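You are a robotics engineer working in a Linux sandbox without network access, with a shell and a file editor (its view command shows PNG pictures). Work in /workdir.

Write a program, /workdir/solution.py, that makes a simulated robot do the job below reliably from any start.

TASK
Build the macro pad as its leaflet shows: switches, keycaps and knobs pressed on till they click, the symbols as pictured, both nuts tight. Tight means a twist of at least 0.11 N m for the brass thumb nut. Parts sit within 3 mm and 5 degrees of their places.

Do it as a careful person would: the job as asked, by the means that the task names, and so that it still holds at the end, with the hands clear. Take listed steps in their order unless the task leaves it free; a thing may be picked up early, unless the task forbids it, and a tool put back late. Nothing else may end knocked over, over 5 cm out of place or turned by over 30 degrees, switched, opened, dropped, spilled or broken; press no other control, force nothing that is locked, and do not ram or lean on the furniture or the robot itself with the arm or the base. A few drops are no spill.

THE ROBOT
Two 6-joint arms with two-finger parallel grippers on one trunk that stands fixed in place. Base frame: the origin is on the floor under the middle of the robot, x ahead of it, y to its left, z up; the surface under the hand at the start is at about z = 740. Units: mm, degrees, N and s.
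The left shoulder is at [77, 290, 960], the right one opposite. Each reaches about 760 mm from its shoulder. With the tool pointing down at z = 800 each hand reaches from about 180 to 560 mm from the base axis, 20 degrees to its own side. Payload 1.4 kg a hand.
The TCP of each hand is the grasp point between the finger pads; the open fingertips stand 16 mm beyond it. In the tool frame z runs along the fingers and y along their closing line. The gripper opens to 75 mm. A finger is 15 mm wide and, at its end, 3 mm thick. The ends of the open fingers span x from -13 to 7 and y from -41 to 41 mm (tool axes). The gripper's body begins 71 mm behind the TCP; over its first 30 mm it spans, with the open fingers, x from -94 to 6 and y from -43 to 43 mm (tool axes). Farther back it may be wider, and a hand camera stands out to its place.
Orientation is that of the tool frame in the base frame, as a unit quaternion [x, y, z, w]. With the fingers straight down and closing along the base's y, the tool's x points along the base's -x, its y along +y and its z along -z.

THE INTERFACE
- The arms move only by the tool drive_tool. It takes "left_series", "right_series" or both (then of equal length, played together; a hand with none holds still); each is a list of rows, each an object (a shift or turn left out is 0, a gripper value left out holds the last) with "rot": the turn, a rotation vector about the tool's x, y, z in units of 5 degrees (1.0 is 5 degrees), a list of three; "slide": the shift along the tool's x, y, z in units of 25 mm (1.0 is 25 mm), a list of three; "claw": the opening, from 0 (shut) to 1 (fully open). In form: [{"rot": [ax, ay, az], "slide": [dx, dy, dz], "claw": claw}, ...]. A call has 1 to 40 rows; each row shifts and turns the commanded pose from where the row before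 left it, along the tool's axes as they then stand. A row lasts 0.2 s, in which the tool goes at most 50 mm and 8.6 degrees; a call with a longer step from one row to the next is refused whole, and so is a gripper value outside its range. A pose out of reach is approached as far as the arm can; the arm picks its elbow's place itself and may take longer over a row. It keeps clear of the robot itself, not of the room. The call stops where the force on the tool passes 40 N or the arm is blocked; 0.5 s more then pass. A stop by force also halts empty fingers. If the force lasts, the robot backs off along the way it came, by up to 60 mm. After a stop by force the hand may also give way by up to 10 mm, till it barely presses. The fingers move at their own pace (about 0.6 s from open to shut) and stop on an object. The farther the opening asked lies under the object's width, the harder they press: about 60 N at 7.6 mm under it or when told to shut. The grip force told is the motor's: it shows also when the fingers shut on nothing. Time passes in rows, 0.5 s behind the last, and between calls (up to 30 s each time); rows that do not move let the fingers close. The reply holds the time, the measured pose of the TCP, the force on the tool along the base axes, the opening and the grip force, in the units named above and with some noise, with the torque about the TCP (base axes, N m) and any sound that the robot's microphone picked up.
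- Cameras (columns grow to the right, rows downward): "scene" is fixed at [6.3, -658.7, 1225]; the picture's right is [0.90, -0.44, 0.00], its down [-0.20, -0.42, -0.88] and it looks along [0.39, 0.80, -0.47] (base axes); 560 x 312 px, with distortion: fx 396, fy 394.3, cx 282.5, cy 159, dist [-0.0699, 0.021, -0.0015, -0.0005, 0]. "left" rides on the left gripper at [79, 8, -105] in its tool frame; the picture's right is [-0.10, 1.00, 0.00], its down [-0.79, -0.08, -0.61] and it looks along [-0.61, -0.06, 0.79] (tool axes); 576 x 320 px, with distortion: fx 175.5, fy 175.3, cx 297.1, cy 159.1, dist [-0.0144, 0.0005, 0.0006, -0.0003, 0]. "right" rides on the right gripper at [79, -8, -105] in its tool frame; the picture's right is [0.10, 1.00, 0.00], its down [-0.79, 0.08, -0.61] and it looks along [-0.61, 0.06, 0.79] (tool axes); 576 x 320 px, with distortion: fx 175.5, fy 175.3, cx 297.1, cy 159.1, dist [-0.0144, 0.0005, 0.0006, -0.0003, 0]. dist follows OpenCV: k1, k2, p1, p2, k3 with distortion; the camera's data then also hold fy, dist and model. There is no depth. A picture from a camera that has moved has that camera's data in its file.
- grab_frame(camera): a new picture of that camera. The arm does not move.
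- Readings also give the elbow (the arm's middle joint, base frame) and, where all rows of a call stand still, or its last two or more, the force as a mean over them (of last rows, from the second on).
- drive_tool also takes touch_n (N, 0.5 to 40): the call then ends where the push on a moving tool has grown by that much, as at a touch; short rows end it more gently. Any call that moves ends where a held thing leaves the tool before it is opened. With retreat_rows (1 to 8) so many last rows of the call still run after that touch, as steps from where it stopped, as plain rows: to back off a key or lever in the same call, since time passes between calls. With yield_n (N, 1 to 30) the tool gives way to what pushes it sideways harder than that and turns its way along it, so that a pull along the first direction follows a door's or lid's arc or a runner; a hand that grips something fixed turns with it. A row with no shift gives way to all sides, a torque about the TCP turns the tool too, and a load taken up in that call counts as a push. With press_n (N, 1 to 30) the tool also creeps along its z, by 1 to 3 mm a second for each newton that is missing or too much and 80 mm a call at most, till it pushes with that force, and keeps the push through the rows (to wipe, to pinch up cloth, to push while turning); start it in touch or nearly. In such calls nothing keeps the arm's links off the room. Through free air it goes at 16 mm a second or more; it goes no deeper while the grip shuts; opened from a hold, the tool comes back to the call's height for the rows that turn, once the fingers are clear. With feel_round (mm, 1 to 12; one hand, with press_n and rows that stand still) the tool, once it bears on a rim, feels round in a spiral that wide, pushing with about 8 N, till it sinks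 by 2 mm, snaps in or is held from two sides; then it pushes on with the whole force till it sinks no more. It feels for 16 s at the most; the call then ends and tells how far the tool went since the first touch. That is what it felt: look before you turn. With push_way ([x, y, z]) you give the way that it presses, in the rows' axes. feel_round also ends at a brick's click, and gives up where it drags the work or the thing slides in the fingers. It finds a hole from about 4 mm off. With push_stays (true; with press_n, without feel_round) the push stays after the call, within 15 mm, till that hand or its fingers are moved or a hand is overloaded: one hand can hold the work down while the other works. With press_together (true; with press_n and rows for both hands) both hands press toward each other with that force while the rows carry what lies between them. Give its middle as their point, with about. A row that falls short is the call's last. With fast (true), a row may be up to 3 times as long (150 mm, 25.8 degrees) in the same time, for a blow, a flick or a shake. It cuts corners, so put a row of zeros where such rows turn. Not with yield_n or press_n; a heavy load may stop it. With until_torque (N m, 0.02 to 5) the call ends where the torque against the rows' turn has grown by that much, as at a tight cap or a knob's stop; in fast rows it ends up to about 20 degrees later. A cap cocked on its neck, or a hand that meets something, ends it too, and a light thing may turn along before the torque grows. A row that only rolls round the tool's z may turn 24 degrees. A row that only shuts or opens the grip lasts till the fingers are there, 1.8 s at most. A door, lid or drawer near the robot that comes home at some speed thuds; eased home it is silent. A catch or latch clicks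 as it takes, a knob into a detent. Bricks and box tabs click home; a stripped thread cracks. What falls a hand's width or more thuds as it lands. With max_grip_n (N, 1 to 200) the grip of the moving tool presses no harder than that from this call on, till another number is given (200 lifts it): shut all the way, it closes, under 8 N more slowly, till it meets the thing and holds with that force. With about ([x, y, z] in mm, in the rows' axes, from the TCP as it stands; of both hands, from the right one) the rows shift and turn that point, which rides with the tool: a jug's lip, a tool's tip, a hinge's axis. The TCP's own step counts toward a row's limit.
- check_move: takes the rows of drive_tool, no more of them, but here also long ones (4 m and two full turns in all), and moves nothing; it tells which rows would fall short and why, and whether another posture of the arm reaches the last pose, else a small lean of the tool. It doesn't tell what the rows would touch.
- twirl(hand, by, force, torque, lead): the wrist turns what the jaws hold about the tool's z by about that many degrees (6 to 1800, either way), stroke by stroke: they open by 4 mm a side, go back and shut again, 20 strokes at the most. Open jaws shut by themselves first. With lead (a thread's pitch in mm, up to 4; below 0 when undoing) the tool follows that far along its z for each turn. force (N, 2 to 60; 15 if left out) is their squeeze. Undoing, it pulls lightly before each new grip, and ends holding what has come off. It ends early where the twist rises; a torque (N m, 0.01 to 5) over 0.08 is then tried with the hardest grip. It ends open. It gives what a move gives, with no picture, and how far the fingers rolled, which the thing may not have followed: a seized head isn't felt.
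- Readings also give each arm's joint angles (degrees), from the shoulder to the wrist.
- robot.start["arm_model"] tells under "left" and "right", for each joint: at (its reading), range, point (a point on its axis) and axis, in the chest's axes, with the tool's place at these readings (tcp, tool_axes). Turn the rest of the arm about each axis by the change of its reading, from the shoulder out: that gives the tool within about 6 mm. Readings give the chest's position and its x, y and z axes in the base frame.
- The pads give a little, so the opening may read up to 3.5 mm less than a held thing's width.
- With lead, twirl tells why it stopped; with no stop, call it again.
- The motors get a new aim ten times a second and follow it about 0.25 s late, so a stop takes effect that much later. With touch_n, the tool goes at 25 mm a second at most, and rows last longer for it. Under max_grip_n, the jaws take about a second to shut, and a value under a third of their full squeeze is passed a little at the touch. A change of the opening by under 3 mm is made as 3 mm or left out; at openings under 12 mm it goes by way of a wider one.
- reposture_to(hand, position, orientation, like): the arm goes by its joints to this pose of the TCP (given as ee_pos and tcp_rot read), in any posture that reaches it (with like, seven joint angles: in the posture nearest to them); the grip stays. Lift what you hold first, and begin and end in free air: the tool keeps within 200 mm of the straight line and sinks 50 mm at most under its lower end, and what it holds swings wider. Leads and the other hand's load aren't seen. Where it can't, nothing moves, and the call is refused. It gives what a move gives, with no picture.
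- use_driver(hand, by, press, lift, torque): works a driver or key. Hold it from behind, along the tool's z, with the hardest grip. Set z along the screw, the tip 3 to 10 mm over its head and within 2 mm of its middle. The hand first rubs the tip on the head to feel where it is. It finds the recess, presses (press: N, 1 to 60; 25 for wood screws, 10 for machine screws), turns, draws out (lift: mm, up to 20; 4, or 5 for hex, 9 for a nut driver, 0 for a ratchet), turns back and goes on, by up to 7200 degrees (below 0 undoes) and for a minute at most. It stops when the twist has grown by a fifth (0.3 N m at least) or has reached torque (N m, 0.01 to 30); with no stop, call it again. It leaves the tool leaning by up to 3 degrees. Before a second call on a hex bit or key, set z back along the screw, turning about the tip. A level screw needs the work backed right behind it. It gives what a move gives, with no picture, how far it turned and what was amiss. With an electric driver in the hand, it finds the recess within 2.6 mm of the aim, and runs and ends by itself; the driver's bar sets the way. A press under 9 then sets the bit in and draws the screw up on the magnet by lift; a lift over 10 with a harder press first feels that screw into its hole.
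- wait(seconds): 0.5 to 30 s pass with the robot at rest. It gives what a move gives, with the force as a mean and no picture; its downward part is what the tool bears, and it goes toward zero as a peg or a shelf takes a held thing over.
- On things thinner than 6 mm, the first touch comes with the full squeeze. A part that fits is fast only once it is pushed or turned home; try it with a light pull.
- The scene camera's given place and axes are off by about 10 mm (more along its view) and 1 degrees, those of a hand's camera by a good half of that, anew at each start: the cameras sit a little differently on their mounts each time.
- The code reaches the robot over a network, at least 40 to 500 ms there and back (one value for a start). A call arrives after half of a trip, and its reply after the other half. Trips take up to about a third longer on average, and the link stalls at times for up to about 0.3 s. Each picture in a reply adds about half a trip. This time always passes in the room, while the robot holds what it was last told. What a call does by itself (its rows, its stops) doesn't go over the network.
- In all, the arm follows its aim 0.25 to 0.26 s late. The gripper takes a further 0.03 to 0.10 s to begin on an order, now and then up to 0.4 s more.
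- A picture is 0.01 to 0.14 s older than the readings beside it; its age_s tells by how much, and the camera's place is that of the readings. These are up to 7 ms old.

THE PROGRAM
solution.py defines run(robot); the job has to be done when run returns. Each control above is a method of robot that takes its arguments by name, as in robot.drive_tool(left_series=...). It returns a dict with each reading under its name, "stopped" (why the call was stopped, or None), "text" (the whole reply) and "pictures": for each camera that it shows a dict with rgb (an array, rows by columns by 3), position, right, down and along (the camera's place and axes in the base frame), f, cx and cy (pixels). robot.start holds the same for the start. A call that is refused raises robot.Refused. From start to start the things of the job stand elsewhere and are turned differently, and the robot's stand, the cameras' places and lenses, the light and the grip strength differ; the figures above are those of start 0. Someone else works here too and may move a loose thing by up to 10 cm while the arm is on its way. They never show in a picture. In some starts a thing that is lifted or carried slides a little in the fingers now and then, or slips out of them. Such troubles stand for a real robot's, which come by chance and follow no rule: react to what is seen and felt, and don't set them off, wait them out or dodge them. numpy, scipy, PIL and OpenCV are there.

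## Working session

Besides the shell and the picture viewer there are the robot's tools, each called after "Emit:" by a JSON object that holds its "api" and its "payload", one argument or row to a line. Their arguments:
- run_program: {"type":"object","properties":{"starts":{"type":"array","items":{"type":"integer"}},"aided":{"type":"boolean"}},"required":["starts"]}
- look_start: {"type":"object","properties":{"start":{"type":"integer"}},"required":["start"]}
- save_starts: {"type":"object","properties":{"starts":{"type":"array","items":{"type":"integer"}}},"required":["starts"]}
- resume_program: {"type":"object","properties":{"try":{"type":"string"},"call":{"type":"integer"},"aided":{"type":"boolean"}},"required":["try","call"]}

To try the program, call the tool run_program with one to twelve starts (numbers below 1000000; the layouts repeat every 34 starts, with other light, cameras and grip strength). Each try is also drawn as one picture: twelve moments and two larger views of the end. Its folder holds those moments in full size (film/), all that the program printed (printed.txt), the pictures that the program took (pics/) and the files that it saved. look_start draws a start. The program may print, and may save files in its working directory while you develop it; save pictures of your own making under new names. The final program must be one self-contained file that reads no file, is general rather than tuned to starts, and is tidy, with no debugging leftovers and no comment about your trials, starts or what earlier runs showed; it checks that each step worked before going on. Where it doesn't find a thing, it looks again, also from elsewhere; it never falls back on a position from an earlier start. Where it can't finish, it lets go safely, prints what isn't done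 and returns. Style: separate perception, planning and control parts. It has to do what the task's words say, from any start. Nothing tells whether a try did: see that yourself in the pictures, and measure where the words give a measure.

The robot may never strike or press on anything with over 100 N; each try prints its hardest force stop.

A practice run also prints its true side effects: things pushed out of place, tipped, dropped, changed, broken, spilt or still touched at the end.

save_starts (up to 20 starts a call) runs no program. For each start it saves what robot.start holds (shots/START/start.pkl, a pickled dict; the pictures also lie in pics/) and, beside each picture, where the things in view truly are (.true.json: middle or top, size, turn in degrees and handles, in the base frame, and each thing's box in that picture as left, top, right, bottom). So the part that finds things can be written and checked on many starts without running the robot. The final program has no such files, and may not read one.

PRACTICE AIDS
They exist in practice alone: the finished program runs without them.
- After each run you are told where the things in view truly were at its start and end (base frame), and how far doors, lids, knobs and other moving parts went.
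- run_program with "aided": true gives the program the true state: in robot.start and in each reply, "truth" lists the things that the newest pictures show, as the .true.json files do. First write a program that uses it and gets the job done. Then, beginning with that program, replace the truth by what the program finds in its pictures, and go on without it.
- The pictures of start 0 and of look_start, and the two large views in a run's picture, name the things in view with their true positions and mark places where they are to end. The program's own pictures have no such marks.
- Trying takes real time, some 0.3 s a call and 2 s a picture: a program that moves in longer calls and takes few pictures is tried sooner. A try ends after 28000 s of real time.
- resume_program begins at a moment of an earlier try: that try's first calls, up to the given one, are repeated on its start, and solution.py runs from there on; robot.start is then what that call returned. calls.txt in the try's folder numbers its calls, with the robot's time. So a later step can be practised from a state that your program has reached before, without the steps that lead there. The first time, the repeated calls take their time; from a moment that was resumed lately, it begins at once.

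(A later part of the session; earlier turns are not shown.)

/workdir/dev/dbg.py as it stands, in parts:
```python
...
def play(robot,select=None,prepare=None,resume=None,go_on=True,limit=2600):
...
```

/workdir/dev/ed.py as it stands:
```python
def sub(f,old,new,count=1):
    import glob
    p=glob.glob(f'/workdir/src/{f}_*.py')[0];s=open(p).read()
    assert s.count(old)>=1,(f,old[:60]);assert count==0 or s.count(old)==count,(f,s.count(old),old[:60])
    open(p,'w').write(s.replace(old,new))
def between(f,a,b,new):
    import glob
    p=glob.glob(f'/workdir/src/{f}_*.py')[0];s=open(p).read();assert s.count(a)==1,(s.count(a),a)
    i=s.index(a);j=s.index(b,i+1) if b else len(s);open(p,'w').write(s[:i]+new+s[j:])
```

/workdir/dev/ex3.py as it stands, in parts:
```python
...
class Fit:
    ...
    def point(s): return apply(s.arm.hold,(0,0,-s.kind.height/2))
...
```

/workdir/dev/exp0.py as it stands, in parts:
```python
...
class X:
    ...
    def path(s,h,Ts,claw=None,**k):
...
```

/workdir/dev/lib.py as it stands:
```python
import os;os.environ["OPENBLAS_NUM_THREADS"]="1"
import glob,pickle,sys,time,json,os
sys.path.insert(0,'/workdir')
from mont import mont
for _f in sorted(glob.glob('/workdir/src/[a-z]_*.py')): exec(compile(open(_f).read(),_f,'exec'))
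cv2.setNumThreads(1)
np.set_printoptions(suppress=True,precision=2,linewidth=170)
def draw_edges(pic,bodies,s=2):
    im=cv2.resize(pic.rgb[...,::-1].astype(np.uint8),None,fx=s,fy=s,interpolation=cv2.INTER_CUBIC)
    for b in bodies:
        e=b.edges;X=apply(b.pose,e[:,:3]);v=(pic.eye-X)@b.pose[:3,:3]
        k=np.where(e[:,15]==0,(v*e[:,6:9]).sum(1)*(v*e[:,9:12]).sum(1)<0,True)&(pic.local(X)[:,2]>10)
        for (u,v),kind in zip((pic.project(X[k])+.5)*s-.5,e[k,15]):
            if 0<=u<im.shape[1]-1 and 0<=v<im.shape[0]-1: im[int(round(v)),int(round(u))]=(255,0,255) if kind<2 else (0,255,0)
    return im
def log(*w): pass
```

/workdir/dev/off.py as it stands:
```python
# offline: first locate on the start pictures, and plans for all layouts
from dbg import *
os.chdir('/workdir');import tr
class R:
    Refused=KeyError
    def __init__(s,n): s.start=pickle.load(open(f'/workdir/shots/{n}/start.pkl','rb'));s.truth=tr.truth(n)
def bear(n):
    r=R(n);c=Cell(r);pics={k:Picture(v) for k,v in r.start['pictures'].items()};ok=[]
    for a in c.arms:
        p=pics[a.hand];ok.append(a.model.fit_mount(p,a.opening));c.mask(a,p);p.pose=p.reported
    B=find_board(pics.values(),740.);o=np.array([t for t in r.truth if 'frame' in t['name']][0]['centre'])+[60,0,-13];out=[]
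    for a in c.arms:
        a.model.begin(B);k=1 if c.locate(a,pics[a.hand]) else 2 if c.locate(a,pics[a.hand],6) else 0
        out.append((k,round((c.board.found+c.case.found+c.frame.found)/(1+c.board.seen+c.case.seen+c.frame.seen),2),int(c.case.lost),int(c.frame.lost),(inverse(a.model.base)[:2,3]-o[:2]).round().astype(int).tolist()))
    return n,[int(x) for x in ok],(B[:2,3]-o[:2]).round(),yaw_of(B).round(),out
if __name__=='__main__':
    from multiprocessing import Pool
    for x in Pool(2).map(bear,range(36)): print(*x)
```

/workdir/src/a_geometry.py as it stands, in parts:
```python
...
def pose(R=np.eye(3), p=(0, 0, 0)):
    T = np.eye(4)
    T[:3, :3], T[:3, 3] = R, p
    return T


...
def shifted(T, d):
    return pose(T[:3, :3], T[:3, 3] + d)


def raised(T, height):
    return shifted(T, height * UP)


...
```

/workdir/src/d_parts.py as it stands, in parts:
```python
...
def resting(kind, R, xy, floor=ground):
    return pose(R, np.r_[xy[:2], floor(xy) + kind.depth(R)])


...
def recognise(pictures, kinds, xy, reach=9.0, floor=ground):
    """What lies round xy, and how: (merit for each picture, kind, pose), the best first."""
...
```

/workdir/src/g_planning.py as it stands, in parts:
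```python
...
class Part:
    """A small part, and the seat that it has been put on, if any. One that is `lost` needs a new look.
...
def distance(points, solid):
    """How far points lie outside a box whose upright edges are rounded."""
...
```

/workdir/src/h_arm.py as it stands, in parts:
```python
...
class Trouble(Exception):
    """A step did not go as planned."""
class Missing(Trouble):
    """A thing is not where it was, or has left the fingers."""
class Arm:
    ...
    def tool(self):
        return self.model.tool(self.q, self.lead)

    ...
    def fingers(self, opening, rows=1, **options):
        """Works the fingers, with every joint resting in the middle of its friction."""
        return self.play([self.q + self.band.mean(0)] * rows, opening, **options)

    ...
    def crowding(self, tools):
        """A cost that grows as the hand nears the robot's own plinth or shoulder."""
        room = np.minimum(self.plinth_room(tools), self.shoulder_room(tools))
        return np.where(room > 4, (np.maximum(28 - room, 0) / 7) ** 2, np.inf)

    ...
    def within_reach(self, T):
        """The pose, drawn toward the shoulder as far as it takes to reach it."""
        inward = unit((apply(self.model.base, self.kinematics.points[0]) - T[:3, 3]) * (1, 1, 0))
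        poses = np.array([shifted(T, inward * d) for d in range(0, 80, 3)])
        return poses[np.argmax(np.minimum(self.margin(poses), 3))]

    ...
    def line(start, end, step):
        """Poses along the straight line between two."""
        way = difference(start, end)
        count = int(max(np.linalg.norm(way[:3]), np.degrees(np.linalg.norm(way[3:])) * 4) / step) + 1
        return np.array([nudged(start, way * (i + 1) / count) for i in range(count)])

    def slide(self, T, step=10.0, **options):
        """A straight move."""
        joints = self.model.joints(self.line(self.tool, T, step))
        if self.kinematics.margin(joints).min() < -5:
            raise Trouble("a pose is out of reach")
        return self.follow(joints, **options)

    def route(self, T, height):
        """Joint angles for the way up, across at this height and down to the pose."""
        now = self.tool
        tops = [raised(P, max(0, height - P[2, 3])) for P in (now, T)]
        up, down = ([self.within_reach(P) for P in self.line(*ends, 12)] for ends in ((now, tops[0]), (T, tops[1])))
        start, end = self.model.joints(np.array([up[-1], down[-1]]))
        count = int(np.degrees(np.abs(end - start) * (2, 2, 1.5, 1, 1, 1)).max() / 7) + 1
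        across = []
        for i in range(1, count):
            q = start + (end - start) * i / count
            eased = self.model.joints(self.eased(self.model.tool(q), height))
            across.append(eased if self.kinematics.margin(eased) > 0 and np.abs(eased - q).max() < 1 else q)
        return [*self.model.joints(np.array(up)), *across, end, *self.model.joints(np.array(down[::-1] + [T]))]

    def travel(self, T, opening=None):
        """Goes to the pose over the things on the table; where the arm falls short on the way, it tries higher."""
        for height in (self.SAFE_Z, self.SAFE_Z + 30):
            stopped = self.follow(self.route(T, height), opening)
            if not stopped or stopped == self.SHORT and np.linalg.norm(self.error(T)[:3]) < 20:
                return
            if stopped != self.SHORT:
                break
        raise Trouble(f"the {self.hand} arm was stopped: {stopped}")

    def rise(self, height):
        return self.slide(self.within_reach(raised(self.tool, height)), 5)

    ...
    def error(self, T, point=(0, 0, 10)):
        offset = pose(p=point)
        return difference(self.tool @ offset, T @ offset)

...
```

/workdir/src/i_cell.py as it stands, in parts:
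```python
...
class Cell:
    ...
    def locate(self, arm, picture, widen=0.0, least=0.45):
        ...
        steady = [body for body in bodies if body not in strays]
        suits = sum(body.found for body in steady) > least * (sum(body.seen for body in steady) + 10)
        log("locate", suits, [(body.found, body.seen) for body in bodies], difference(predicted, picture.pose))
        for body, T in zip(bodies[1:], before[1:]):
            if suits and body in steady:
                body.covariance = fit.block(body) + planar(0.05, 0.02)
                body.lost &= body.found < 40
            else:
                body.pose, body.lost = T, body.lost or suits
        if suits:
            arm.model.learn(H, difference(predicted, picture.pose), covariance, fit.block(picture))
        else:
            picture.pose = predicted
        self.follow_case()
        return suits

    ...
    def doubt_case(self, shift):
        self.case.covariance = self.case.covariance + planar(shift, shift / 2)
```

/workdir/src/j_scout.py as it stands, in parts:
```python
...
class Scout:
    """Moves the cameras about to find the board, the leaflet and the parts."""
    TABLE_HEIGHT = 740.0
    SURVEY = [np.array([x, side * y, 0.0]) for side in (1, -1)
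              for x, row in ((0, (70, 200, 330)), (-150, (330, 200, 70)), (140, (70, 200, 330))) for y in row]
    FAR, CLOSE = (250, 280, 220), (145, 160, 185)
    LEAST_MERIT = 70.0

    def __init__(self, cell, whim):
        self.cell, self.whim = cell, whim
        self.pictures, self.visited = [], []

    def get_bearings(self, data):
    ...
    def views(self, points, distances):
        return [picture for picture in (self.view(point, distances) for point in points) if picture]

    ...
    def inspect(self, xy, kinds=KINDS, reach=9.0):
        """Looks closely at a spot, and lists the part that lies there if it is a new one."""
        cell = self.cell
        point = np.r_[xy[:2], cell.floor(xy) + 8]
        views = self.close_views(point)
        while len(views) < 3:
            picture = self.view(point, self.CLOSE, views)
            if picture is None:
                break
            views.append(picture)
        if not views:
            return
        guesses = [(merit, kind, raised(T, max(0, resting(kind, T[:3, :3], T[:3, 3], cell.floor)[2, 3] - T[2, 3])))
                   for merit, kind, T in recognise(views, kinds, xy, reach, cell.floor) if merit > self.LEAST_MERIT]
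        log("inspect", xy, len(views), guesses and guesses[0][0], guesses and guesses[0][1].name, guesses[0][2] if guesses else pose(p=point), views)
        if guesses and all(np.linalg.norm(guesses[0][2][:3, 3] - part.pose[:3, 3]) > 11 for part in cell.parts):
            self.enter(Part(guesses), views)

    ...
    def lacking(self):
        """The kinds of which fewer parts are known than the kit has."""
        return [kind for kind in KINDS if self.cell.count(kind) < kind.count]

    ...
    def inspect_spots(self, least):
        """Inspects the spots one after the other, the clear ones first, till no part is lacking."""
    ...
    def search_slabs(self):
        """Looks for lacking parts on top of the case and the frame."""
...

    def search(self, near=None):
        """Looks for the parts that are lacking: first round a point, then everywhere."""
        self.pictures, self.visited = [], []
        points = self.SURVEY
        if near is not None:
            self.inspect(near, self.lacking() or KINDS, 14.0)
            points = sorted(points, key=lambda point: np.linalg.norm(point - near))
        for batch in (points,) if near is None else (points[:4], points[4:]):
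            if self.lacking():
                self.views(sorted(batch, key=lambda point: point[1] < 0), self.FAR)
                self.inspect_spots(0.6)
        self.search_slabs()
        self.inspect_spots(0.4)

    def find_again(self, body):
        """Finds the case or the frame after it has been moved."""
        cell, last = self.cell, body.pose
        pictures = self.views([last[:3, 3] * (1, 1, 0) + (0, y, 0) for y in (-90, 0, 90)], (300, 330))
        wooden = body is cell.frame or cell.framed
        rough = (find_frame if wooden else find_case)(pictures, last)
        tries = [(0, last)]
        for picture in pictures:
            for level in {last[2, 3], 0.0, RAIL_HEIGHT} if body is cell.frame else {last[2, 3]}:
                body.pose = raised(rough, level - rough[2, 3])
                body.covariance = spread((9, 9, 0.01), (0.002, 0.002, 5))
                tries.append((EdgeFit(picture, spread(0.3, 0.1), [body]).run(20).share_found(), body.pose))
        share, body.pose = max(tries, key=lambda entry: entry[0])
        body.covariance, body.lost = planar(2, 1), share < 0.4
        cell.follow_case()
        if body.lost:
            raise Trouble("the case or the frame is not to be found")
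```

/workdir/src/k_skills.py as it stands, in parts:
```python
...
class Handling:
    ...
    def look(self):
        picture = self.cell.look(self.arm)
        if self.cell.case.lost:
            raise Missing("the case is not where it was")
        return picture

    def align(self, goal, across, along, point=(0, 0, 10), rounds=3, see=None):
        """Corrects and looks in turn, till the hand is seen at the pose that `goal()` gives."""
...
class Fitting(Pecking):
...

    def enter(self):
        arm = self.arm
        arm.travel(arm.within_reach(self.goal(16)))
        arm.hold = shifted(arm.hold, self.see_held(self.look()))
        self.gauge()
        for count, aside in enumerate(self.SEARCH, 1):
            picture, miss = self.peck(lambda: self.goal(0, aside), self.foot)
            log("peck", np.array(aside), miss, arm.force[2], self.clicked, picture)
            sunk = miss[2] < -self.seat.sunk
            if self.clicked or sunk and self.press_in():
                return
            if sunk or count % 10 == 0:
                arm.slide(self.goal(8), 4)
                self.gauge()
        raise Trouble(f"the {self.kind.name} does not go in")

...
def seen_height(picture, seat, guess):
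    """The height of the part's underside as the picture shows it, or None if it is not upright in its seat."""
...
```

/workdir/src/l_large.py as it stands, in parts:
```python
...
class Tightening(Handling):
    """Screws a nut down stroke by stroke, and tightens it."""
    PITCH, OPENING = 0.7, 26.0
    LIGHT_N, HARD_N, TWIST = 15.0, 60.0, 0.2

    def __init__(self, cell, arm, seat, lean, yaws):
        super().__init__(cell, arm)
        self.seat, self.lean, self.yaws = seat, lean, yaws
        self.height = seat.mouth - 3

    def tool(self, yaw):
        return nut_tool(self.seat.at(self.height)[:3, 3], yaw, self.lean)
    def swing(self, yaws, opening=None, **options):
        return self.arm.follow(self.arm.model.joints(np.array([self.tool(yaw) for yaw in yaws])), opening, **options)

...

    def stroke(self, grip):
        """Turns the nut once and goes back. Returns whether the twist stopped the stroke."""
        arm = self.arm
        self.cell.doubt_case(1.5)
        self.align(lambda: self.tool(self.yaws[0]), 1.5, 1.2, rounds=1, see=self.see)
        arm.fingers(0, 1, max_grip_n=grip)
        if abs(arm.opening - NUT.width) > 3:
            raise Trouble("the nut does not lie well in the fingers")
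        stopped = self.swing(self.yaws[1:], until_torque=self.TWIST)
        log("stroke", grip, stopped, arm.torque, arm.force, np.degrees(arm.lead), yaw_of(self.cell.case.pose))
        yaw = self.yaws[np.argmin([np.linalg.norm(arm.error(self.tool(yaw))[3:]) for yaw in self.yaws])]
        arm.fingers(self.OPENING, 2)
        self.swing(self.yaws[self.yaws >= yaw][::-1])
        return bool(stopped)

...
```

```bash
cd /workdir/runs; grep -v "   held\|inspect.* 3 [0-9][0-9][0-9]" 035_start10/log.txt | cut -c1-170 | tail -n +6
```

```text
14 locate 1 ((234 256) (194 222) (134 174)) [-1.6 -2.6 0.6][-0.2 0.3 0.2] 
16 locate 1 ((285 303) (191 234) (232 265)) [-1.2 3.0 1.5][0.3 0.2 0.1] 
21 locate 1 ((258 300) (262 285) (226 265)) [-3.5 3.7 -2.0][-0.2 0.6 0.2] 
21 DONE finding the board clock 44 real 22 cpu 3
58 spots (2.70 (-47 -325)) (2.70 (-155 -362)) (2.60 (127 -252)) (2.60 (115 -57)) (2.50 (-162 -107)) (2.00 (-85 332)) (1.80 (-37 157)) (1.70 (-30 260)) (1.70 (-100 47)) (1
66 locate 1 ((93 97) (140 156) (0 0)) [-4.2 -0.7 -1.3][0.1 0.2 0.1] 
84 inspect [-155.0 -362.5 -5.0] 3 () () [-155.0 -362.5 -4.0]y0t0 (#76 #82 #84) <->
132 spots (2.00 (-147 -415)) (1.30 (-150 -362)) (0.70 (-45 152)) (0.70 (125 -265)) (0.70 (-90 -102)) (0.60 (-35 267)) (0.60 (-55 135)) 
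137 spots 
137 spots 
137 stock (knob [-3.0 -49.0 8.6]y0t0 green keycap [118.3 -57.6 6.3]y56t0 yellow keycap [127.2 -253.9 0.2]y78t45 red keycap [-46.9 -326.2 -5.2]y17t180 knob [-160.7 -265.9 
137 DONE finding the parts clock 444 real 423 cpu 97
137 plan move yellow keycap [127.2 -253.9 0.2]y78t45 (right y-12 l20 o26 sq1 c6.7) [-70.3 -181.5 20.9]y-75t135 
139 hover 347 368 383 1.53 [128.5 -252.8 0.2]y74t45 [129.6 -253.0 -0.8]y71t37 #139 <yellow [127 -254 1] y-55 t46>
173 closed 17.5 18.0 [-0.0 -1.9 0.7][0.1 -0.1 0.2] [3.9 0.0 13.0] wanted [4.0 0.0 13.5] <yellow [135 -257 -3] y154 t96> case[55.0 0.2]-0.0
179 locate 1 ((63 67) (60 140) (140 155)) [0.4 1.6 0.6][0.0 -0.1 0.3] 
185 put [-71.7 -174.6 9.7]y-165t18 [-0.2 -0.7 -1.1][-0.4 -0.2 0.2] <yellow [-74 -163 14] y102 t74> case[55.0 0.2]-0.0
193 inspect [-71.7 -174.6 9.7] 3 () () [-71.7 -174.6 8.0]y0t0 (#189 #191 #193) <yellow [-79 -147 6] y-74 t180>
201 spots (2.90 (-80 -147)) 
203 spots 
203 spots 
203 plan move nut [-82.4 330.3 -4.9]y0t180 (left y-60 l45 o27 sq1 c0.9) [-69.5 209.2 20.5]y-105t145 
207 hover 475 466 352 2.56 [-81.6 330.0 -4.9]y0t180 [-82.7 335.1 -4.0]y-95t92 #207 <nut [-83 331 -5] y23 t180>
212 locate 1 ((60 62) (18 81) (46 71)) [0.1 0.3 0.6][0.3 -0.0 -0.1] 
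212 TROUBLE the case is not where it was 
225 spots 
225 plan move nut [-82.4 330.4 -4.9]y0t180 (left y75 l-35 o27 sq1 c1.0) [-72.0 209.1 20.8]y90t135 
227 hover 333 333 357 6.19 [-82.9 330.6 -4.9]y0t180 [-81.3 334.8 1.3]y-19t40 #227 <nut [-83 331 -5] y23 t180>
236 closed 16.8 17.0 [0.1 -0.2 -0.2][0.2 -0.1 -0.0] [2.8 0.0 16.1] wanted [1.5 0.0 14.4] <nut [-83 331 -5] y23 t180> case[55.0 -0.5]0.2
243 locate 1 ((98 122) (68 154) (88 104)) [0.1 -1.7 0.1][-0.0 -0.0 -0.1] 
244 put [-71.9 199.5 10.0]y-178t100 [-0.1 0.0 -0.4][-0.3 0.0 0.2] <nut [-72 201 14] y-172 t100> case[55.4 -0.4]0.0
252 spots 
252 plan move nut [-74.2 202.9 8.7]y0t92 (left y-90 l-25 o27 sq1 c0.2) [-79.9 197.9 19.0]y-165t135 
254 hover 185 147 151 5.36 [-73.5 203.3 8.7]y-0t92 [-73.4 203.3 9.3]y-1t91 #254 <nut [-74 203 8] y179 t90>
267 closed 16.2 17.1 [0.4 -0.1 -0.1][0.5 0.5 0.4] [0.8 0.0 12.8] wanted [1.5 -0.0 13.0] <nut [-74 202 8] y-179 t90> case[55.1 0.1]0.0
276 put [-71.2 200.2 9.0]y105t22 [-0.7 -0.1 -0.2][0.1 0.0 0.1] <nut [-73 199 13] y-97 t21> case[55.1 0.1]0.0
284 spots 
284 plan move red keycap [-46.9 -326.2 -5.2]y17t180 (right y17 l45 o28 sq1 c1.3) [-45.5 -284.2 19.0]y105t145 
287 locate 1 ((93 95) (53 130) (169 188)) [2.4 2.4 1.2][0.1 -0.1 -0.4] 
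287 hover 399 406 410 28.0 [-47.2 -325.4 -5.2]y17t180 [-46.0 -325.1 -5.6]y17t180 #287 <red [-47 -326 -6] y-73 t180>
293 locate 1 ((43 44) (50 131) (146 187)) [0.5 0.5 0.4][-0.0 -0.2 -0.1] 
299 closed 17.2 18.0 [0.1 0.2 -0.5][0.2 -0.0 0.3] [2.8 0.0 14.7] wanted [1.5 0.0 14.4] <red [-47 -326 -6] y-73 t180> case[54.9 0.1]-0.0
301 locate 1 ((80 80) (54 130) (155 173)) [-0.8 0.2 -0.9][0.1 0.2 -0.2] 
312 put [-46.5 -275.5 9.0]y-74t100 [-1.7 1.2 -1.0][-0.1 0.2 0.4] <red [-49 -274 10] y-165 t100> case[55.0 0.1]0.0
321 spots 
321 plan move red keycap [-45.8 -274.9 8.6]y-165t97 (right y-75 l38 o28 sq1 c1.6) [-91.7 -257.5 18.9]y120t145 
323 hover 706 681 739 4.29 [-45.8 -275.3 8.6]y-165t97 [-44.9 -278.6 7.1]y-167t101 #323 <red [-46 -275 9] y-165 t96>
336 closed 17.5 18.0 [-0.2 0.4 -0.3][-0.1 0.0 -0.1] [3.1 0.0 12.8] wanted [1.5 0.0 13.0] <red [-46 -275 9] y-165 t96> case[55.1 0.1]0.0
345 put [-95.6 -250.8 9.7]y-150t24 [-0.3 0.6 -0.5][0.1 0.2 0.1] <red [-96 -251 14] y-150 t24> case[55.2 0.1]0.0
353 spots 
353 plan move yellow keycap [-79.2 -147.1 6.5]y16t180 (right y-74 l-35 o28 sq1 c1.4) [-74.4 -208.8 19.3]y-105t135 
355 hover 993 917 920 0.34 [-79.1 -147.2 6.5]y16t180 [-79.1 -147.2 5.7]y16t180 #355 <yellow [-79 -147 6] y-74 t180>
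365 closed 17.5 18.0 [0.1 -0.2 -0.7][0.1 -0.2 -0.2] [-1.2 0.0 13.9] wanted [1.5 -0.0 14.4] <yellow [-79 -147 6] y-74 t180> case[55.1 0.1]0.0
372 locate 1 ((82 89) (40 98) (59 95)) [0.1 1.6 0.4][0.1 0.0 0.1] 
377 put [-72.7 -198.8 8.6]y165t100 [1.0 -0.1 -0.5][-0.2 -0.1 -0.1] <yellow [-74 -198 12] y72 t100> case[55.1 0.1]0.0
385 spots 
385 plan move yellow keycap [-73.8 -199.8 8.6]y164t96 (right y74 l-25 o28 sq1 c0.2) [-69.9 -182.9 19.6]y-75t135 
387 hover 242 224 227 9.07 [-73.9 -199.7 8.6]y165t96 [-73.9 -199.7 8.7]y165t95 #387 <yellow [-74 -200 9] y74 t96>
404 closed 17.5 18.0 [-0.5 0.0 0.1][0.0 0.0 0.1] [2.2 0.0 13.2] wanted [1.5 -0.0 13.0] <yellow [-74 -200 9] y74 t96> case[55.1 0.1]0.0
411 put [-73.7 -175.4 9.9]y-165t26 [1.7 0.1 -0.6][0.2 -0.2 -0.2] <yellow [-73 -175 15] y-75 t27> case[55.1 0.1]0.0
419 spots 
419 DONE flips clock 968 real 744 cpu 170
```

```bash
cd /workdir; cat src/d_parts.py
```

```text
# =============================================================================
# Perception: the small parts, by drawing them and comparing with the pictures
# =============================================================================
def mat_colour(picture):
    """The mat's colour in this picture, by which all other colours are measured."""
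    spots = np.array([(x, y, 0) for x in (-105, -100, -12, 98, 106) for y in range(-280, 281, 10)]
                     + [(x, y, 0) for x in range(-80, 81, 20) for y in (-280, -180, -150, 150, 180, 280)], float)
    uv = picture.project(spots)
    clear = picture.shows(uv[None])[0] & (picture.local(spots)[:, 2] > 30)
    return np.median(picture.sample(uv[None, clear])[0], 0) if clear.sum() > 10 else np.full(3, picture.rgb.mean())


def shades(colours, reference):
    """Colours against a reference, as redness, blueness and brightness."""
    red, green, blue = np.moveaxis(np.log((colours + 6) / (reference + 6)), -1, 0)
    return np.stack([red - green, blue - green, (red + green + blue) / 3], -1)


def oddness(pictures, kind, middle):
    """How badly the colour round this point suits a kind of part, in squared deviations."""
    core = middle + np.array(np.meshgrid(*[(-4, -2, 0, 2, 4)] * 2, (-3, 0, 3))).reshape(3, -1).T
    seen = np.vstack([shades(p.sample(p.project(core)[None])[0], mat_colour(p)) for p in pictures])
    mean, deviation = LOOKS[kind.name]
    return (((np.median(seen, 0) - mean) / deviation) ** 2).sum()


def smoothing(count, sigma):
    weights = np.exp(-0.5 * ((np.arange(count)[:, None] - np.arange(count)) / sigma) ** 2)
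    return (weights / weights.sum(1, keepdims=True)).astype(np.float32)


class Patch:
    """The piece of a picture round a part. Each face of the part may take a colour of its own, near that of
    its material, and each face of the known things round it any; slow changes, such as shadows, count little."""
    FINE, NOISE, FIRM, KEEP = 3, 0.07, 0.001, 0.15

    def __init__(self, picture, middle, radius=17.0):
        self.picture, self.middle = picture, np.array(middle, float)
        ball = picture.project(middle + radius * np.vstack([np.eye(3), -np.eye(3), unit(corners([-1] * 3, [1] * 3))]))
        self.low = np.floor(ball.min(0))
        self.size = tuple(np.clip(np.ceil(ball.max(0)) - self.low + 1, 8, 80).astype(int)[::-1])
        height, width = self.size
        self.uv = self.low + np.stack(np.meshgrid(np.arange(width), np.arange(height)), -1)
        self.valid = picture.shows(self.uv).astype(np.float32)
        self.pixel = (np.arange(height * self.FINE)[:, None] // self.FINE * width
                      + np.arange(width * self.FINE) // self.FINE).ravel()
        self.blur, self.wide = ([smoothing(n, sigma) for n in self.size] for sigma in (picture.blur, 2.0))
        self.norm = (1 - self.KEEP) / (self.wide[0] @ self.valid @ self.wide[1].T + 1e-6)
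        self.light = mat_colour(picture).astype(np.float32)
        self.seen = self._detail(self._cut(np.zeros((1, 2)))[0])
        self.backdrop, self.screen = self._scenery()
        self.plain = self._paint(KINDS[0], self.backdrop)[0]

    def _cut(self, shifts):
        """The patch at each of these shifts: shifts by colours by rows by columns."""
        uv = (self.uv + shifts[:, None, None]).reshape(-1, self.size[1], 2)
        return np.moveaxis((self.picture.sample(uv) / self.light).reshape(len(shifts), *self.size, 3), -1, 1)

    def _detail(self, layers):
        layers = layers * self.valid
        layers = layers - self.wide[0] @ layers @ self.wide[1].T * self.norm * self.valid
        return layers.reshape(*layers.shape[:-2], -1)

    def _fine(self, points):
        """Where these points fall on the fine grid, in sixteenths."""
        uv = (self.picture.project(points) - self.low + 0.5) * self.FINE - 0.5
        return np.rint(np.clip(uv, -999, 999) * 16).astype(np.int32)

    def _scenery(self):
        """Labels for the faces of the known things, and where those stand in front of the part."""
        labels, screen = np.zeros((2, *np.multiply(self.size, self.FINE)), np.uint8)
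        label = Kind.LABELS
        for T, half in self.picture.scenery:
            middle, eye = apply(inverse(T), [self.middle, self.picture.eye])
            near = np.array([np.maximum(middle - 60, -half), np.minimum(middle + 60, half)])
            apart = np.abs(middle) > half
            in_front = apart.any() and (np.sign(middle) * eye < half)[apart].all()
            for axis in np.flatnonzero((np.abs(eye) > half) & (near[0] <= near[1]).all()):
                face, label = near.copy(), label - 1
                face[:, axis] = np.sign(eye[axis]) * half[axis]
                outline = cv2.convexHull(self._fine(apply(T, corners(*face))))
                cv2.fillConvexPoly(labels, outline, label, shift=4)
                if in_front:
                    cv2.fillConvexPoly(screen, outline, 255, shift=4)
        return labels, screen

    def _labels(self, kind, T, alone=False):
        eye = (self.picture.eye - T[:3, 3]) @ T[:3, :3]
        faces = np.flatnonzero(((eye - kind.middles) * kind.normals).sum(1) > 0)
        uv = self._fine(apply(T, kind.points))
        labels = np.zeros_like(self.backdrop) if alone else self.backdrop.copy()
        for i in faces[np.argsort(-np.abs(kind.middles[faces, 2] - eye[2]))]:
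            cv2.fillConvexPoly(labels, uv[kind.spans[i]], kind.labels[i], shift=4)
        return labels if alone else cv2.copyTo(self.backdrop, self.screen, labels)

    def _layers(self, kind, labels):
        """The labels in view, the detail that each adds to the picture and how firm its colour is."""
        labels = labels.ravel()
        used = np.flatnonzero(np.bincount(labels))
        index = np.zeros(used[-1] + 1, int)
        index[used] = np.arange(len(used))
        cover = np.bincount(index[labels] * self.valid.size + self.pixel, minlength=len(used) * self.valid.size)
        cover = cover.astype(np.float32).reshape(-1, *self.size) / self.FINE ** 2
        firm = kind.firmness[used] * (self.FIRM * ((cover * self.valid).sum((1, 2)) + 2))[:, None, None]
        return used, self._detail(self.blur[0] @ cover @ self.blur[1].T), firm

    @staticmethod
    def _normal(weighted, layers, firm):
        normal = np.einsum("ij,kl->ikjl", weighted @ layers.T, np.eye(3))
        each = np.arange(len(layers))
        normal[each, :, each, :] += firm
        return normal.reshape(3 * len(layers), -1)

    def scanner(self, places):
        """A function that tells, for a part at each of these places, how much of the detail it explains."""
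        stack = self._detail(self._cut(self.picture.project(places) - self.picture.project(self.middle)))
        energy = (stack ** 2).sum((1, 2)).mean()
        plain = (stack @ self._detail(self.valid)) ** 2 / ((self._detail(self.valid) ** 2).sum() + 1e-6)

        def scan(kind, R):
            T = pose(R, self.middle + (kind.depth(R) - 8) * UP)
            used, layers, firm = self._layers(kind, self._labels(kind, T, alone=True))
            pull = np.einsum("ikl,il->ik", firm, kind.colours[used])
            match = (stack.reshape(-1, layers.shape[1]) @ layers.T).reshape(len(places), 3, -1)
            match = (match.transpose(0, 2, 1) + pull).reshape(len(places), -1)
            explained = (match.T * np.linalg.solve(self._normal(layers, layers, firm), match.T)).sum(0)
            return (explained - (pull * kind.colours[used]).sum() - plain.sum(1)) / np.sqrt(energy + 1e-6)

        return scan

    def _paint(self, kind, labels):
        """Finds the best colours for these labels, and what is then left unexplained."""
        used, layers, firm = self._layers(kind, labels)
        pull, weight = np.einsum("ikl,il->ik", firm, kind.colours[used]), np.ones(self.valid.size, np.float32)
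        for _ in range(2):
            weighted = layers * weight
            colours = np.linalg.solve(self._normal(weighted, layers, firm), (weighted @ self.seen.T + pull).ravel())
            colours = colours.reshape(-1, 3)
            rest = self.seen - colours.T.astype(np.float32) @ layers
            weight = 1 / (1 + (rest ** 2).sum(0) / self.NOISE ** 2)
        odd = colours - kind.colours[used]
        palette = kind.colours.astype(np.float32)
        palette[used] = colours
        cost = np.einsum("ik,ikl,il", odd, firm, odd) / self.NOISE ** 2 - np.log(weight).sum()
        return cost, (palette, layers, rest, weight)

    def explain(self, kind, T):
        """What a part in this pose gains over no part at all."""
        cost, state = self._paint(kind, self._labels(kind, T))
        return self.plain - cost, state

    def draw(self, kind, T, palette):
        image = cv2.resize(palette.take(self._labels(kind, T), 0), self.size[::-1], interpolation=cv2.INTER_AREA)
        return self.blur[0] @ np.moveaxis(image, -1, 0) @ self.blur[1].T

    def slope(self, kind, pairs, state):
        """Normal equations for steps from the first toward the second pose of each pair."""
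        palette, layers, rest, weight = state
        J = self._detail(np.array([self.draw(kind, b, palette) - self.draw(kind, a, palette) for a, b in pairs])) / 2
        weighted = layers * weight
        J = J - J @ weighted.T @ np.linalg.inv(weighted @ layers.T + 3 * np.eye(len(layers), dtype=np.float32)) @ layers
        pull = (J * weight).reshape(len(J), -1) / self.NOISE ** 2
        return pull @ J.reshape(len(J), -1).T, pull @ rest.ravel()


def fit_part(patches, kind, T, moves, limits, rounds=5):
    """Refines a part's pose by the nudges `moves`, each about as often as its limit says at the most.
    Returns what the part explains of the patches, and the pose."""
    def judge(x):
        found = [patch.explain(kind, nudged(T, x @ moves)) for patch in patches]
        return sum(gain for gain, _ in found) - ((x / limits) ** 2).sum(), x, [state for _, state in found]

    gain, x, states = judge(np.zeros(len(moves)))
    for _ in range(rounds):
        pairs = [(nudged(T, x @ moves - move), nudged(T, x @ moves + move)) for move in moves]
        normal, pull = np.diag(0.2 + 1.0 / limits ** 2), -x / limits ** 2
        for patch, state in zip(patches, states):
            more = patch.slope(kind, pairs, state)
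            normal, pull = normal + more[0], pull + more[1]
        step = np.linalg.solve(normal, pull)
        trials = (judge(x + stride * step) for stride in (2.5, 1))
        better = next((trial for trial in trials if trial[0] > gain), None)
        if better is None:
            break
        gain, x, states = better
    return gain, nudged(T, x @ moves)


def freedoms(kind, T, tipping=True, slack=(4.0, 4.0, 1.0), slack_deg=8.0):
    """The nudges (0.4 mm or 2.5 degrees) that a part standing or lying about may take, and their limits."""
    axes = list(T[:3, :2].T) * bool(tipping) + [T[:3, 2]] * bool(kind.period)
    moves = [np.r_[0.4 * axis, 0, 0, 0] for axis in np.eye(3)] + [np.r_[0, 0, 0, np.radians(2.5) * a] for a in axes]
    return np.array(moves), np.r_[np.divide(slack, 0.4), [slack_deg / 2.5] * len(axes)]


def resting(kind, R, xy, floor=ground):
    return pose(R, np.r_[xy[:2], floor(xy) + kind.depth(R)])


def scan_kinds(pictures, kinds, xy, reach, floor):
    """For every kind and attitude the best place round xy: (score, kind, pose), the best first."""
    steps = np.arange(-reach, reach + 0.1, 1.5)
    places = np.array([(xy[0] + x, xy[1] + y, 8) for x in steps for y in steps if np.hypot(x, y) < reach + 1])
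    places[:, 2] += floor(places)
    middle = np.r_[xy[:2], floor(xy) + 8]
    scanners = [Patch(picture, middle).scanner(places) for picture in pictures]
    found = []
    for kind in kinds:
        for R in kind.attitudes():
            scores = sum(scan(kind, R) for scan in scanners)
            found.append((scores.max(), kind, resting(kind, R, places[scores.argmax()], floor)))
    return sorted(found, key=lambda entry: -entry[0])


def same_way(kind, A, B):
    """Whether two poses of a part differ too little to be told apart by a rough search."""
    turned = wrap(yaw_of(inverse(A) @ B), kind.period) if kind.period and tilt_of(A) < 1 else 0
    return A[:3, 2] @ B[:3, 2] > 0.85 and abs(turned) < 40


def likely_kinds(pictures, kinds, middle):
    """The kinds whose colour is seen at or near this point."""
    near = middle + np.array([(0, 0, 0), (4, 0, 0), (-4, 0, 0), (0, 4, 0), (0, -4, 0)])
    odd = np.array([min(oddness(pictures, kind, point) for point in near) for kind in kinds])
    return [kind for kind, value in zip(kinds, odd) if value < odd.min() + 22]


def recognise(pictures, kinds, xy, reach=9.0, floor=ground):
    """What lies round xy, and how: (merit for each picture, kind, pose), the best first."""
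    kinds = likely_kinds(pictures, kinds, np.r_[xy[:2], floor(xy) + 8])
    rough = []
    for rank, (_, kind, T) in enumerate(scan_kinds(pictures, kinds, xy, reach, floor)):
        rivals = [U for other, U in rough if other is kind]
        first = not any((tilt_of(U) < 1) == (tilt_of(T) < 1) for U in rivals)
        if not any(same_way(kind, T, U) for U in rivals) and (len(rough) < 4 or first and rank < 60):
            rough.append((kind, T))
    patches = [Patch(picture, rough[0][1][:3, 3], 19) for picture in pictures]

    def judge(kind, T, rounds):
        tipped = 1 < tilt_of(T) < 179
        gain, T = fit_part(patches, kind, T, *freedoms(kind, T, tipped, (4.0, 4.0, 3.0 if tipped else 1.0)), rounds)
        gain = min(gain / len(patches), 3 * np.median([patch.explain(kind, T)[0] for patch in patches]))
        return gain - 6 * min(oddness(pictures, kind, T[:3, 3]), 40) - 8 * (tilt_of(T) > 1), kind, T

    found = sorted((judge(kind, T, 2) for kind, T in rough), key=lambda entry: -entry[0])
    found = [judge(kind, T, 4) if merit > 0.7 * found[0][0] else (merit, kind, T) for merit, kind, T in found]
    return sorted(found, key=lambda entry: -entry[0])


def slid(picture, kind, T, slack=1.0):
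    """What a part explains of one picture, and its pose, when it may only slide on the level."""
    moves = np.c_[0.4 * np.eye(3)[:2], np.zeros((2, 3))]
    return fit_part([Patch(picture, T[:3, 3])], kind, T, moves, np.full(2, slack / 0.4), 4)


def symbol_votes(picture, kind, T):
    """How well a keycap's symbol suits the picture at each quarter turn; one picture's say is limited."""
    T = slid(picture, kind, T)[1]
    gains = np.array([slid(picture, kind, T @ pose(rot_z(90 * quarter)))[0] for quarter in range(4)])
    return np.maximum(gains - gains.max(), -40)
```

```bash
cd /workdir/dev; python - <<'E'
from ed import *
between('l',"    def stroke(self, grip):",None,'''    def stroke(self):
        """Turns the nut once: lightly while it is high, firmly once it is down. Tells whether it was tight."""
        arm = self.arm
        self.cell.doubt_case(1.5)
        self.align(lambda: self.tool(self.yaws[0]), 1.5, 1.2, rounds=1, see=self.see)
        down = self.height < self.seat.home + 0.9
        arm.fingers(0, 1, max_grip_n=self.FIRM_N if down else self.LIGHT_N)
        if abs(arm.opening - NUT.width) > 3:
            raise Trouble("the nut does not lie well in the fingers")
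        stopped = self.swing(self.yaws[1:], until_torque=self.TWIST)
        log("stroke", down, stopped and stopped[:50], arm.torque, arm.force)
        arm.fingers(self.OPENING, 2)
        return down and "torque" in (stopped or "")

    def swing_back(self):
        misses = [np.linalg.norm(self.arm.error(self.tool(yaw))[3:]) for yaw in self.yaws]
        self.swing(self.yaws[np.argmin(misses)::-1])

    def tighten(self):
        """Turns till the nut is seen on the frame and its twist has stopped two strokes in a row."""
        arm, seat = self.arm, self.seat
        arm.travel(arm.within_reach(raised(self.tool(self.yaws[0]), HOVER)), self.OPENING)
        self.height = seen_height(self.look(), seat, self.height - 2)
        if self.height is None:
            raise Missing("the nut is not on its stud")
        arm.slide(self.tool(self.yaws[0]), 4)
        advance, stops = self.PITCH * np.ptp(self.yaws) / 360, 0
        for _ in range(int(1.5 * max(self.height - seat.home, 1) / advance) + 5):
            stops = stops + 1 if self.stroke() else 0
            if stops == 2:
                arm.rise(2 * HOVER)
                return
            self.swing_back()
        raise Trouble("the nut does not get tight")
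''')
sub('l',"LIGHT_N, HARD_N, TWIST = 15.0, 60.0, 0.2","LIGHT_N, FIRM_N, TWIST = 15.0, 38.0, 0.2")
# far bodies are not given up
sub('i','''                body.pose, body.lost = T, body.lost or suits
''','''                near = distance(picture.eye, (T, np.r_[PLATE, 0], 0)) < 200
                body.pose, body.lost = T, body.lost or suits and near
''')
between('j',"        guesses = [(merit, kind, raised(","    def enter(",'''        found = recognise(views, kinds, xy, reach, cell.floor)
        if np.linalg.norm((found[0][2][:3, 3] - point)[:2]) > 0.7 * reach:
            found = max(found, recognise(views, kinds, found[0][2][:3, 3], 7.0, cell.floor), key=lambda f: f[0][0])
        guesses = [(merit, kind, raised(T, max(0, resting(kind, T[:3, :3], T[:3, 3], cell.floor)[2, 3] - T[2, 3])))
                   for merit, kind, T in found if merit > self.LEAST_MERIT]
        log("inspect", xy, len(views), guesses and guesses[0][0], guesses and guesses[0][1].name, guesses[0][2] if guesses else pose(p=point), views)
        if guesses:
            merit, _, T = guesses[0]
            rivals = [part for part in cell.parts if np.linalg.norm(T[:3, 3] - part.pose[:3, 3]) < 11]
            if all(merit > 1.2 * part.guesses[0][0] for part in rivals):
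                cell.parts = [part for part in cell.parts if part not in rivals]
                self.enter(Part(guesses), views)

''')
between('j',"    def search(self, near=None):","    def find_again(",'''    def sweep(self, points):
        """Looks afresh at the table round these points, as long as a part is lacking."""
        if self.lacking():
            self.pictures, self.visited = [], []
            self.views(sorted(points, key=lambda point: point[1] < 0), self.FAR)
            self.inspect_spots(0.6)

    def search(self, near=None):
        """Looks for the parts that are lacking: first round a point, then everywhere and ever more closely."""
        if near is not None:
            self.pictures = []
            self.inspect(near, self.lacking() or KINDS, 14.0)
        for count in (len(self.SURVEY) if near is None else 5, len(self.SURVEY)):
            ranks = np.argsort([0 if near is None else np.linalg.norm(point - near) for point in self.SURVEY],
                               kind="stable")
            self.sweep([self.SURVEY[i] for i in sorted(ranks[:count])])
        self.search_slabs()
        self.inspect_spots(0.4)

''')
sub('h','''        up, down = ([self.within_reach(P) for P in self.line(*ends, 12)] for ends in ((now, tops[0]), (T, tops[1])))
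''','''        up, down = ([self.within_reach(P) for P in self.line(*ends, 12)] for ends in ((now, tops[0]), (T, tops[1])))
''')
E
grep -n "def spots" -A32 ../src/f_survey.py | head -60
```

```text
51:    def spots(self, least=0.6):
52-        """The places that stand out, the clearest first; wide areas that are neither mat nor wood are left out."""
53-        def disc(radius):
54-            return cv2.getStructuringElement(cv2.MORPH_ELLIPSE, (2 * round(radius / self.CELL) + 1,) * 2)
55-
56-        foreign = ((self.foreign >= 0.5 * self.weight) & ~self.on_board).astype(np.uint8)
57-        foreign = cv2.erode(cv2.morphologyEx(foreign, cv2.MORPH_CLOSE, disc(5)), disc(28))
58-        score = cv2.GaussianBlur(self.contrast, (0, 0), 1.6) / (cv2.GaussianBlur(self.weight, (0, 0), 1.6) + 0.3)
59-        self.score = score * (1 - cv2.dilate(foreign & (self.weight > 0), disc(45)))
60-        peaks = (score == cv2.dilate(score, disc(9))) & (self.score > least)
61-        order = np.argsort(-score[peaks])
62-        return list(zip(score[peaks][order], self.points[peaks][order]))
63-
64-
65-def pieces(T, half, longest=45.0):
66-    """The corners of a box, cut into pieces short enough for the lens to keep their edges straight."""
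67-    cuts = [np.linspace(-size, size, int(size / longest) + 2) for size in half]
68-    return [apply(T, corners((cuts[0][i], cuts[1][j], cuts[2][k]), (cuts[0][i + 1], cuts[1][j + 1], cuts[2][k + 1])))
69-            for i, j, k in np.ndindex(*[len(cut) - 1 for cut in cuts])]
70-
71-
72-def find_slab(pictures, level, evidence, template, middle, yaws, reach):
73-    """Finds a large flat thing. `evidence` turns a picture's colours at this level into numbers, and `template`
74-    tells what they should be at points in the thing's own frame. Returns the pose that suits them best."""
75-    cell, size = 4.0, 85
76-    steps = np.arange(-size - round(reach / cell), size + round(reach / cell) + 1) * cell
77-    points = np.dstack([*np.meshgrid(middle[0] + steps, middle[1] + steps, indexing="ij"),
78-                        np.full((len(steps),) * 2, level)])
79-    total = np.zeros(points.shape[:2], np.float32)
80-    for picture in pictures:
81-        uv = picture.project(points)
82-        valid = picture.shows(uv) & (picture.local(points)[..., 2] > 50)
83-        if valid.any():
```

```bash
cd /workdir/dev; python - <<'E'
from ed import *
between('j',"    def sweep(self, points):","    def find_again(",'''    def sweep(self, points):
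        """Looks afresh at the table round these points, if a part is lacking."""
        if self.lacking():
            self.pictures, self.visited = [], []
            self.views(points, self.FAR)
            self.inspect_spots(0.6)

    def search(self, near=None):
        """Looks for the parts that are lacking: first round a point, then everywhere and ever more closely."""
        points = self.SURVEY
        if near is not None:
            self.pictures = []
            self.inspect(near, self.lacking() or KINDS, 14.0)
            points = points[np.sort(np.linalg.norm(points - near, axis=1).argsort()[:5])]
        self.sweep(points)
        self.sweep(self.SURVEY + (-20, 25, 0))
        self.search_slabs()
        self.inspect_spots(0.4)

''')
sub('j','''    SURVEY = [np.array([x, side * y, 0.0]) for side in (1, -1)
              for x, row in ((0, (70, 200, 330)), (-150, (330, 200, 70)), (140, (70, 200, 330))) for y in row]''','''    SURVEY = np.array([(x, side * y, 0.0) for side in (1, -1)
                       for x, row in ((0, (70, 200, 330)), (-150, (330, 200, 70)), (140, (70, 200, 330))) for y in row])''')
sub('h','''            if stopped != self.SHORT:
                break
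        raise''','''            if stopped != self.SHORT:
                break
            if self.crowding(self.tool) > 0:
                self.slide(shifted(self.tool, (30, 0, 10)))
        raise''')
E
cat > ../solution.py <<'E'
import sys;sys.path.insert(0,'/workdir/dev')
from dbg import *
def run(robot): play(robot,None,limit=2200)
E
cd ..; python -c "
import sys;sys.path.insert(0,'dev')
from dbg import *
print(Scout.SURVEY.shape)"; python dev/dry.py 22 2>&1 | tail -22 | cut -c1-150
```

```text
(18, 3)
22 x480 14 d0 d0 s0 s0 s0 s0 s2 F0 n0 S0/185 n1 S0/185 m0>0 r0 m0>0 g1 w2 y6 m0>0 b1 k0 k2 t29
```

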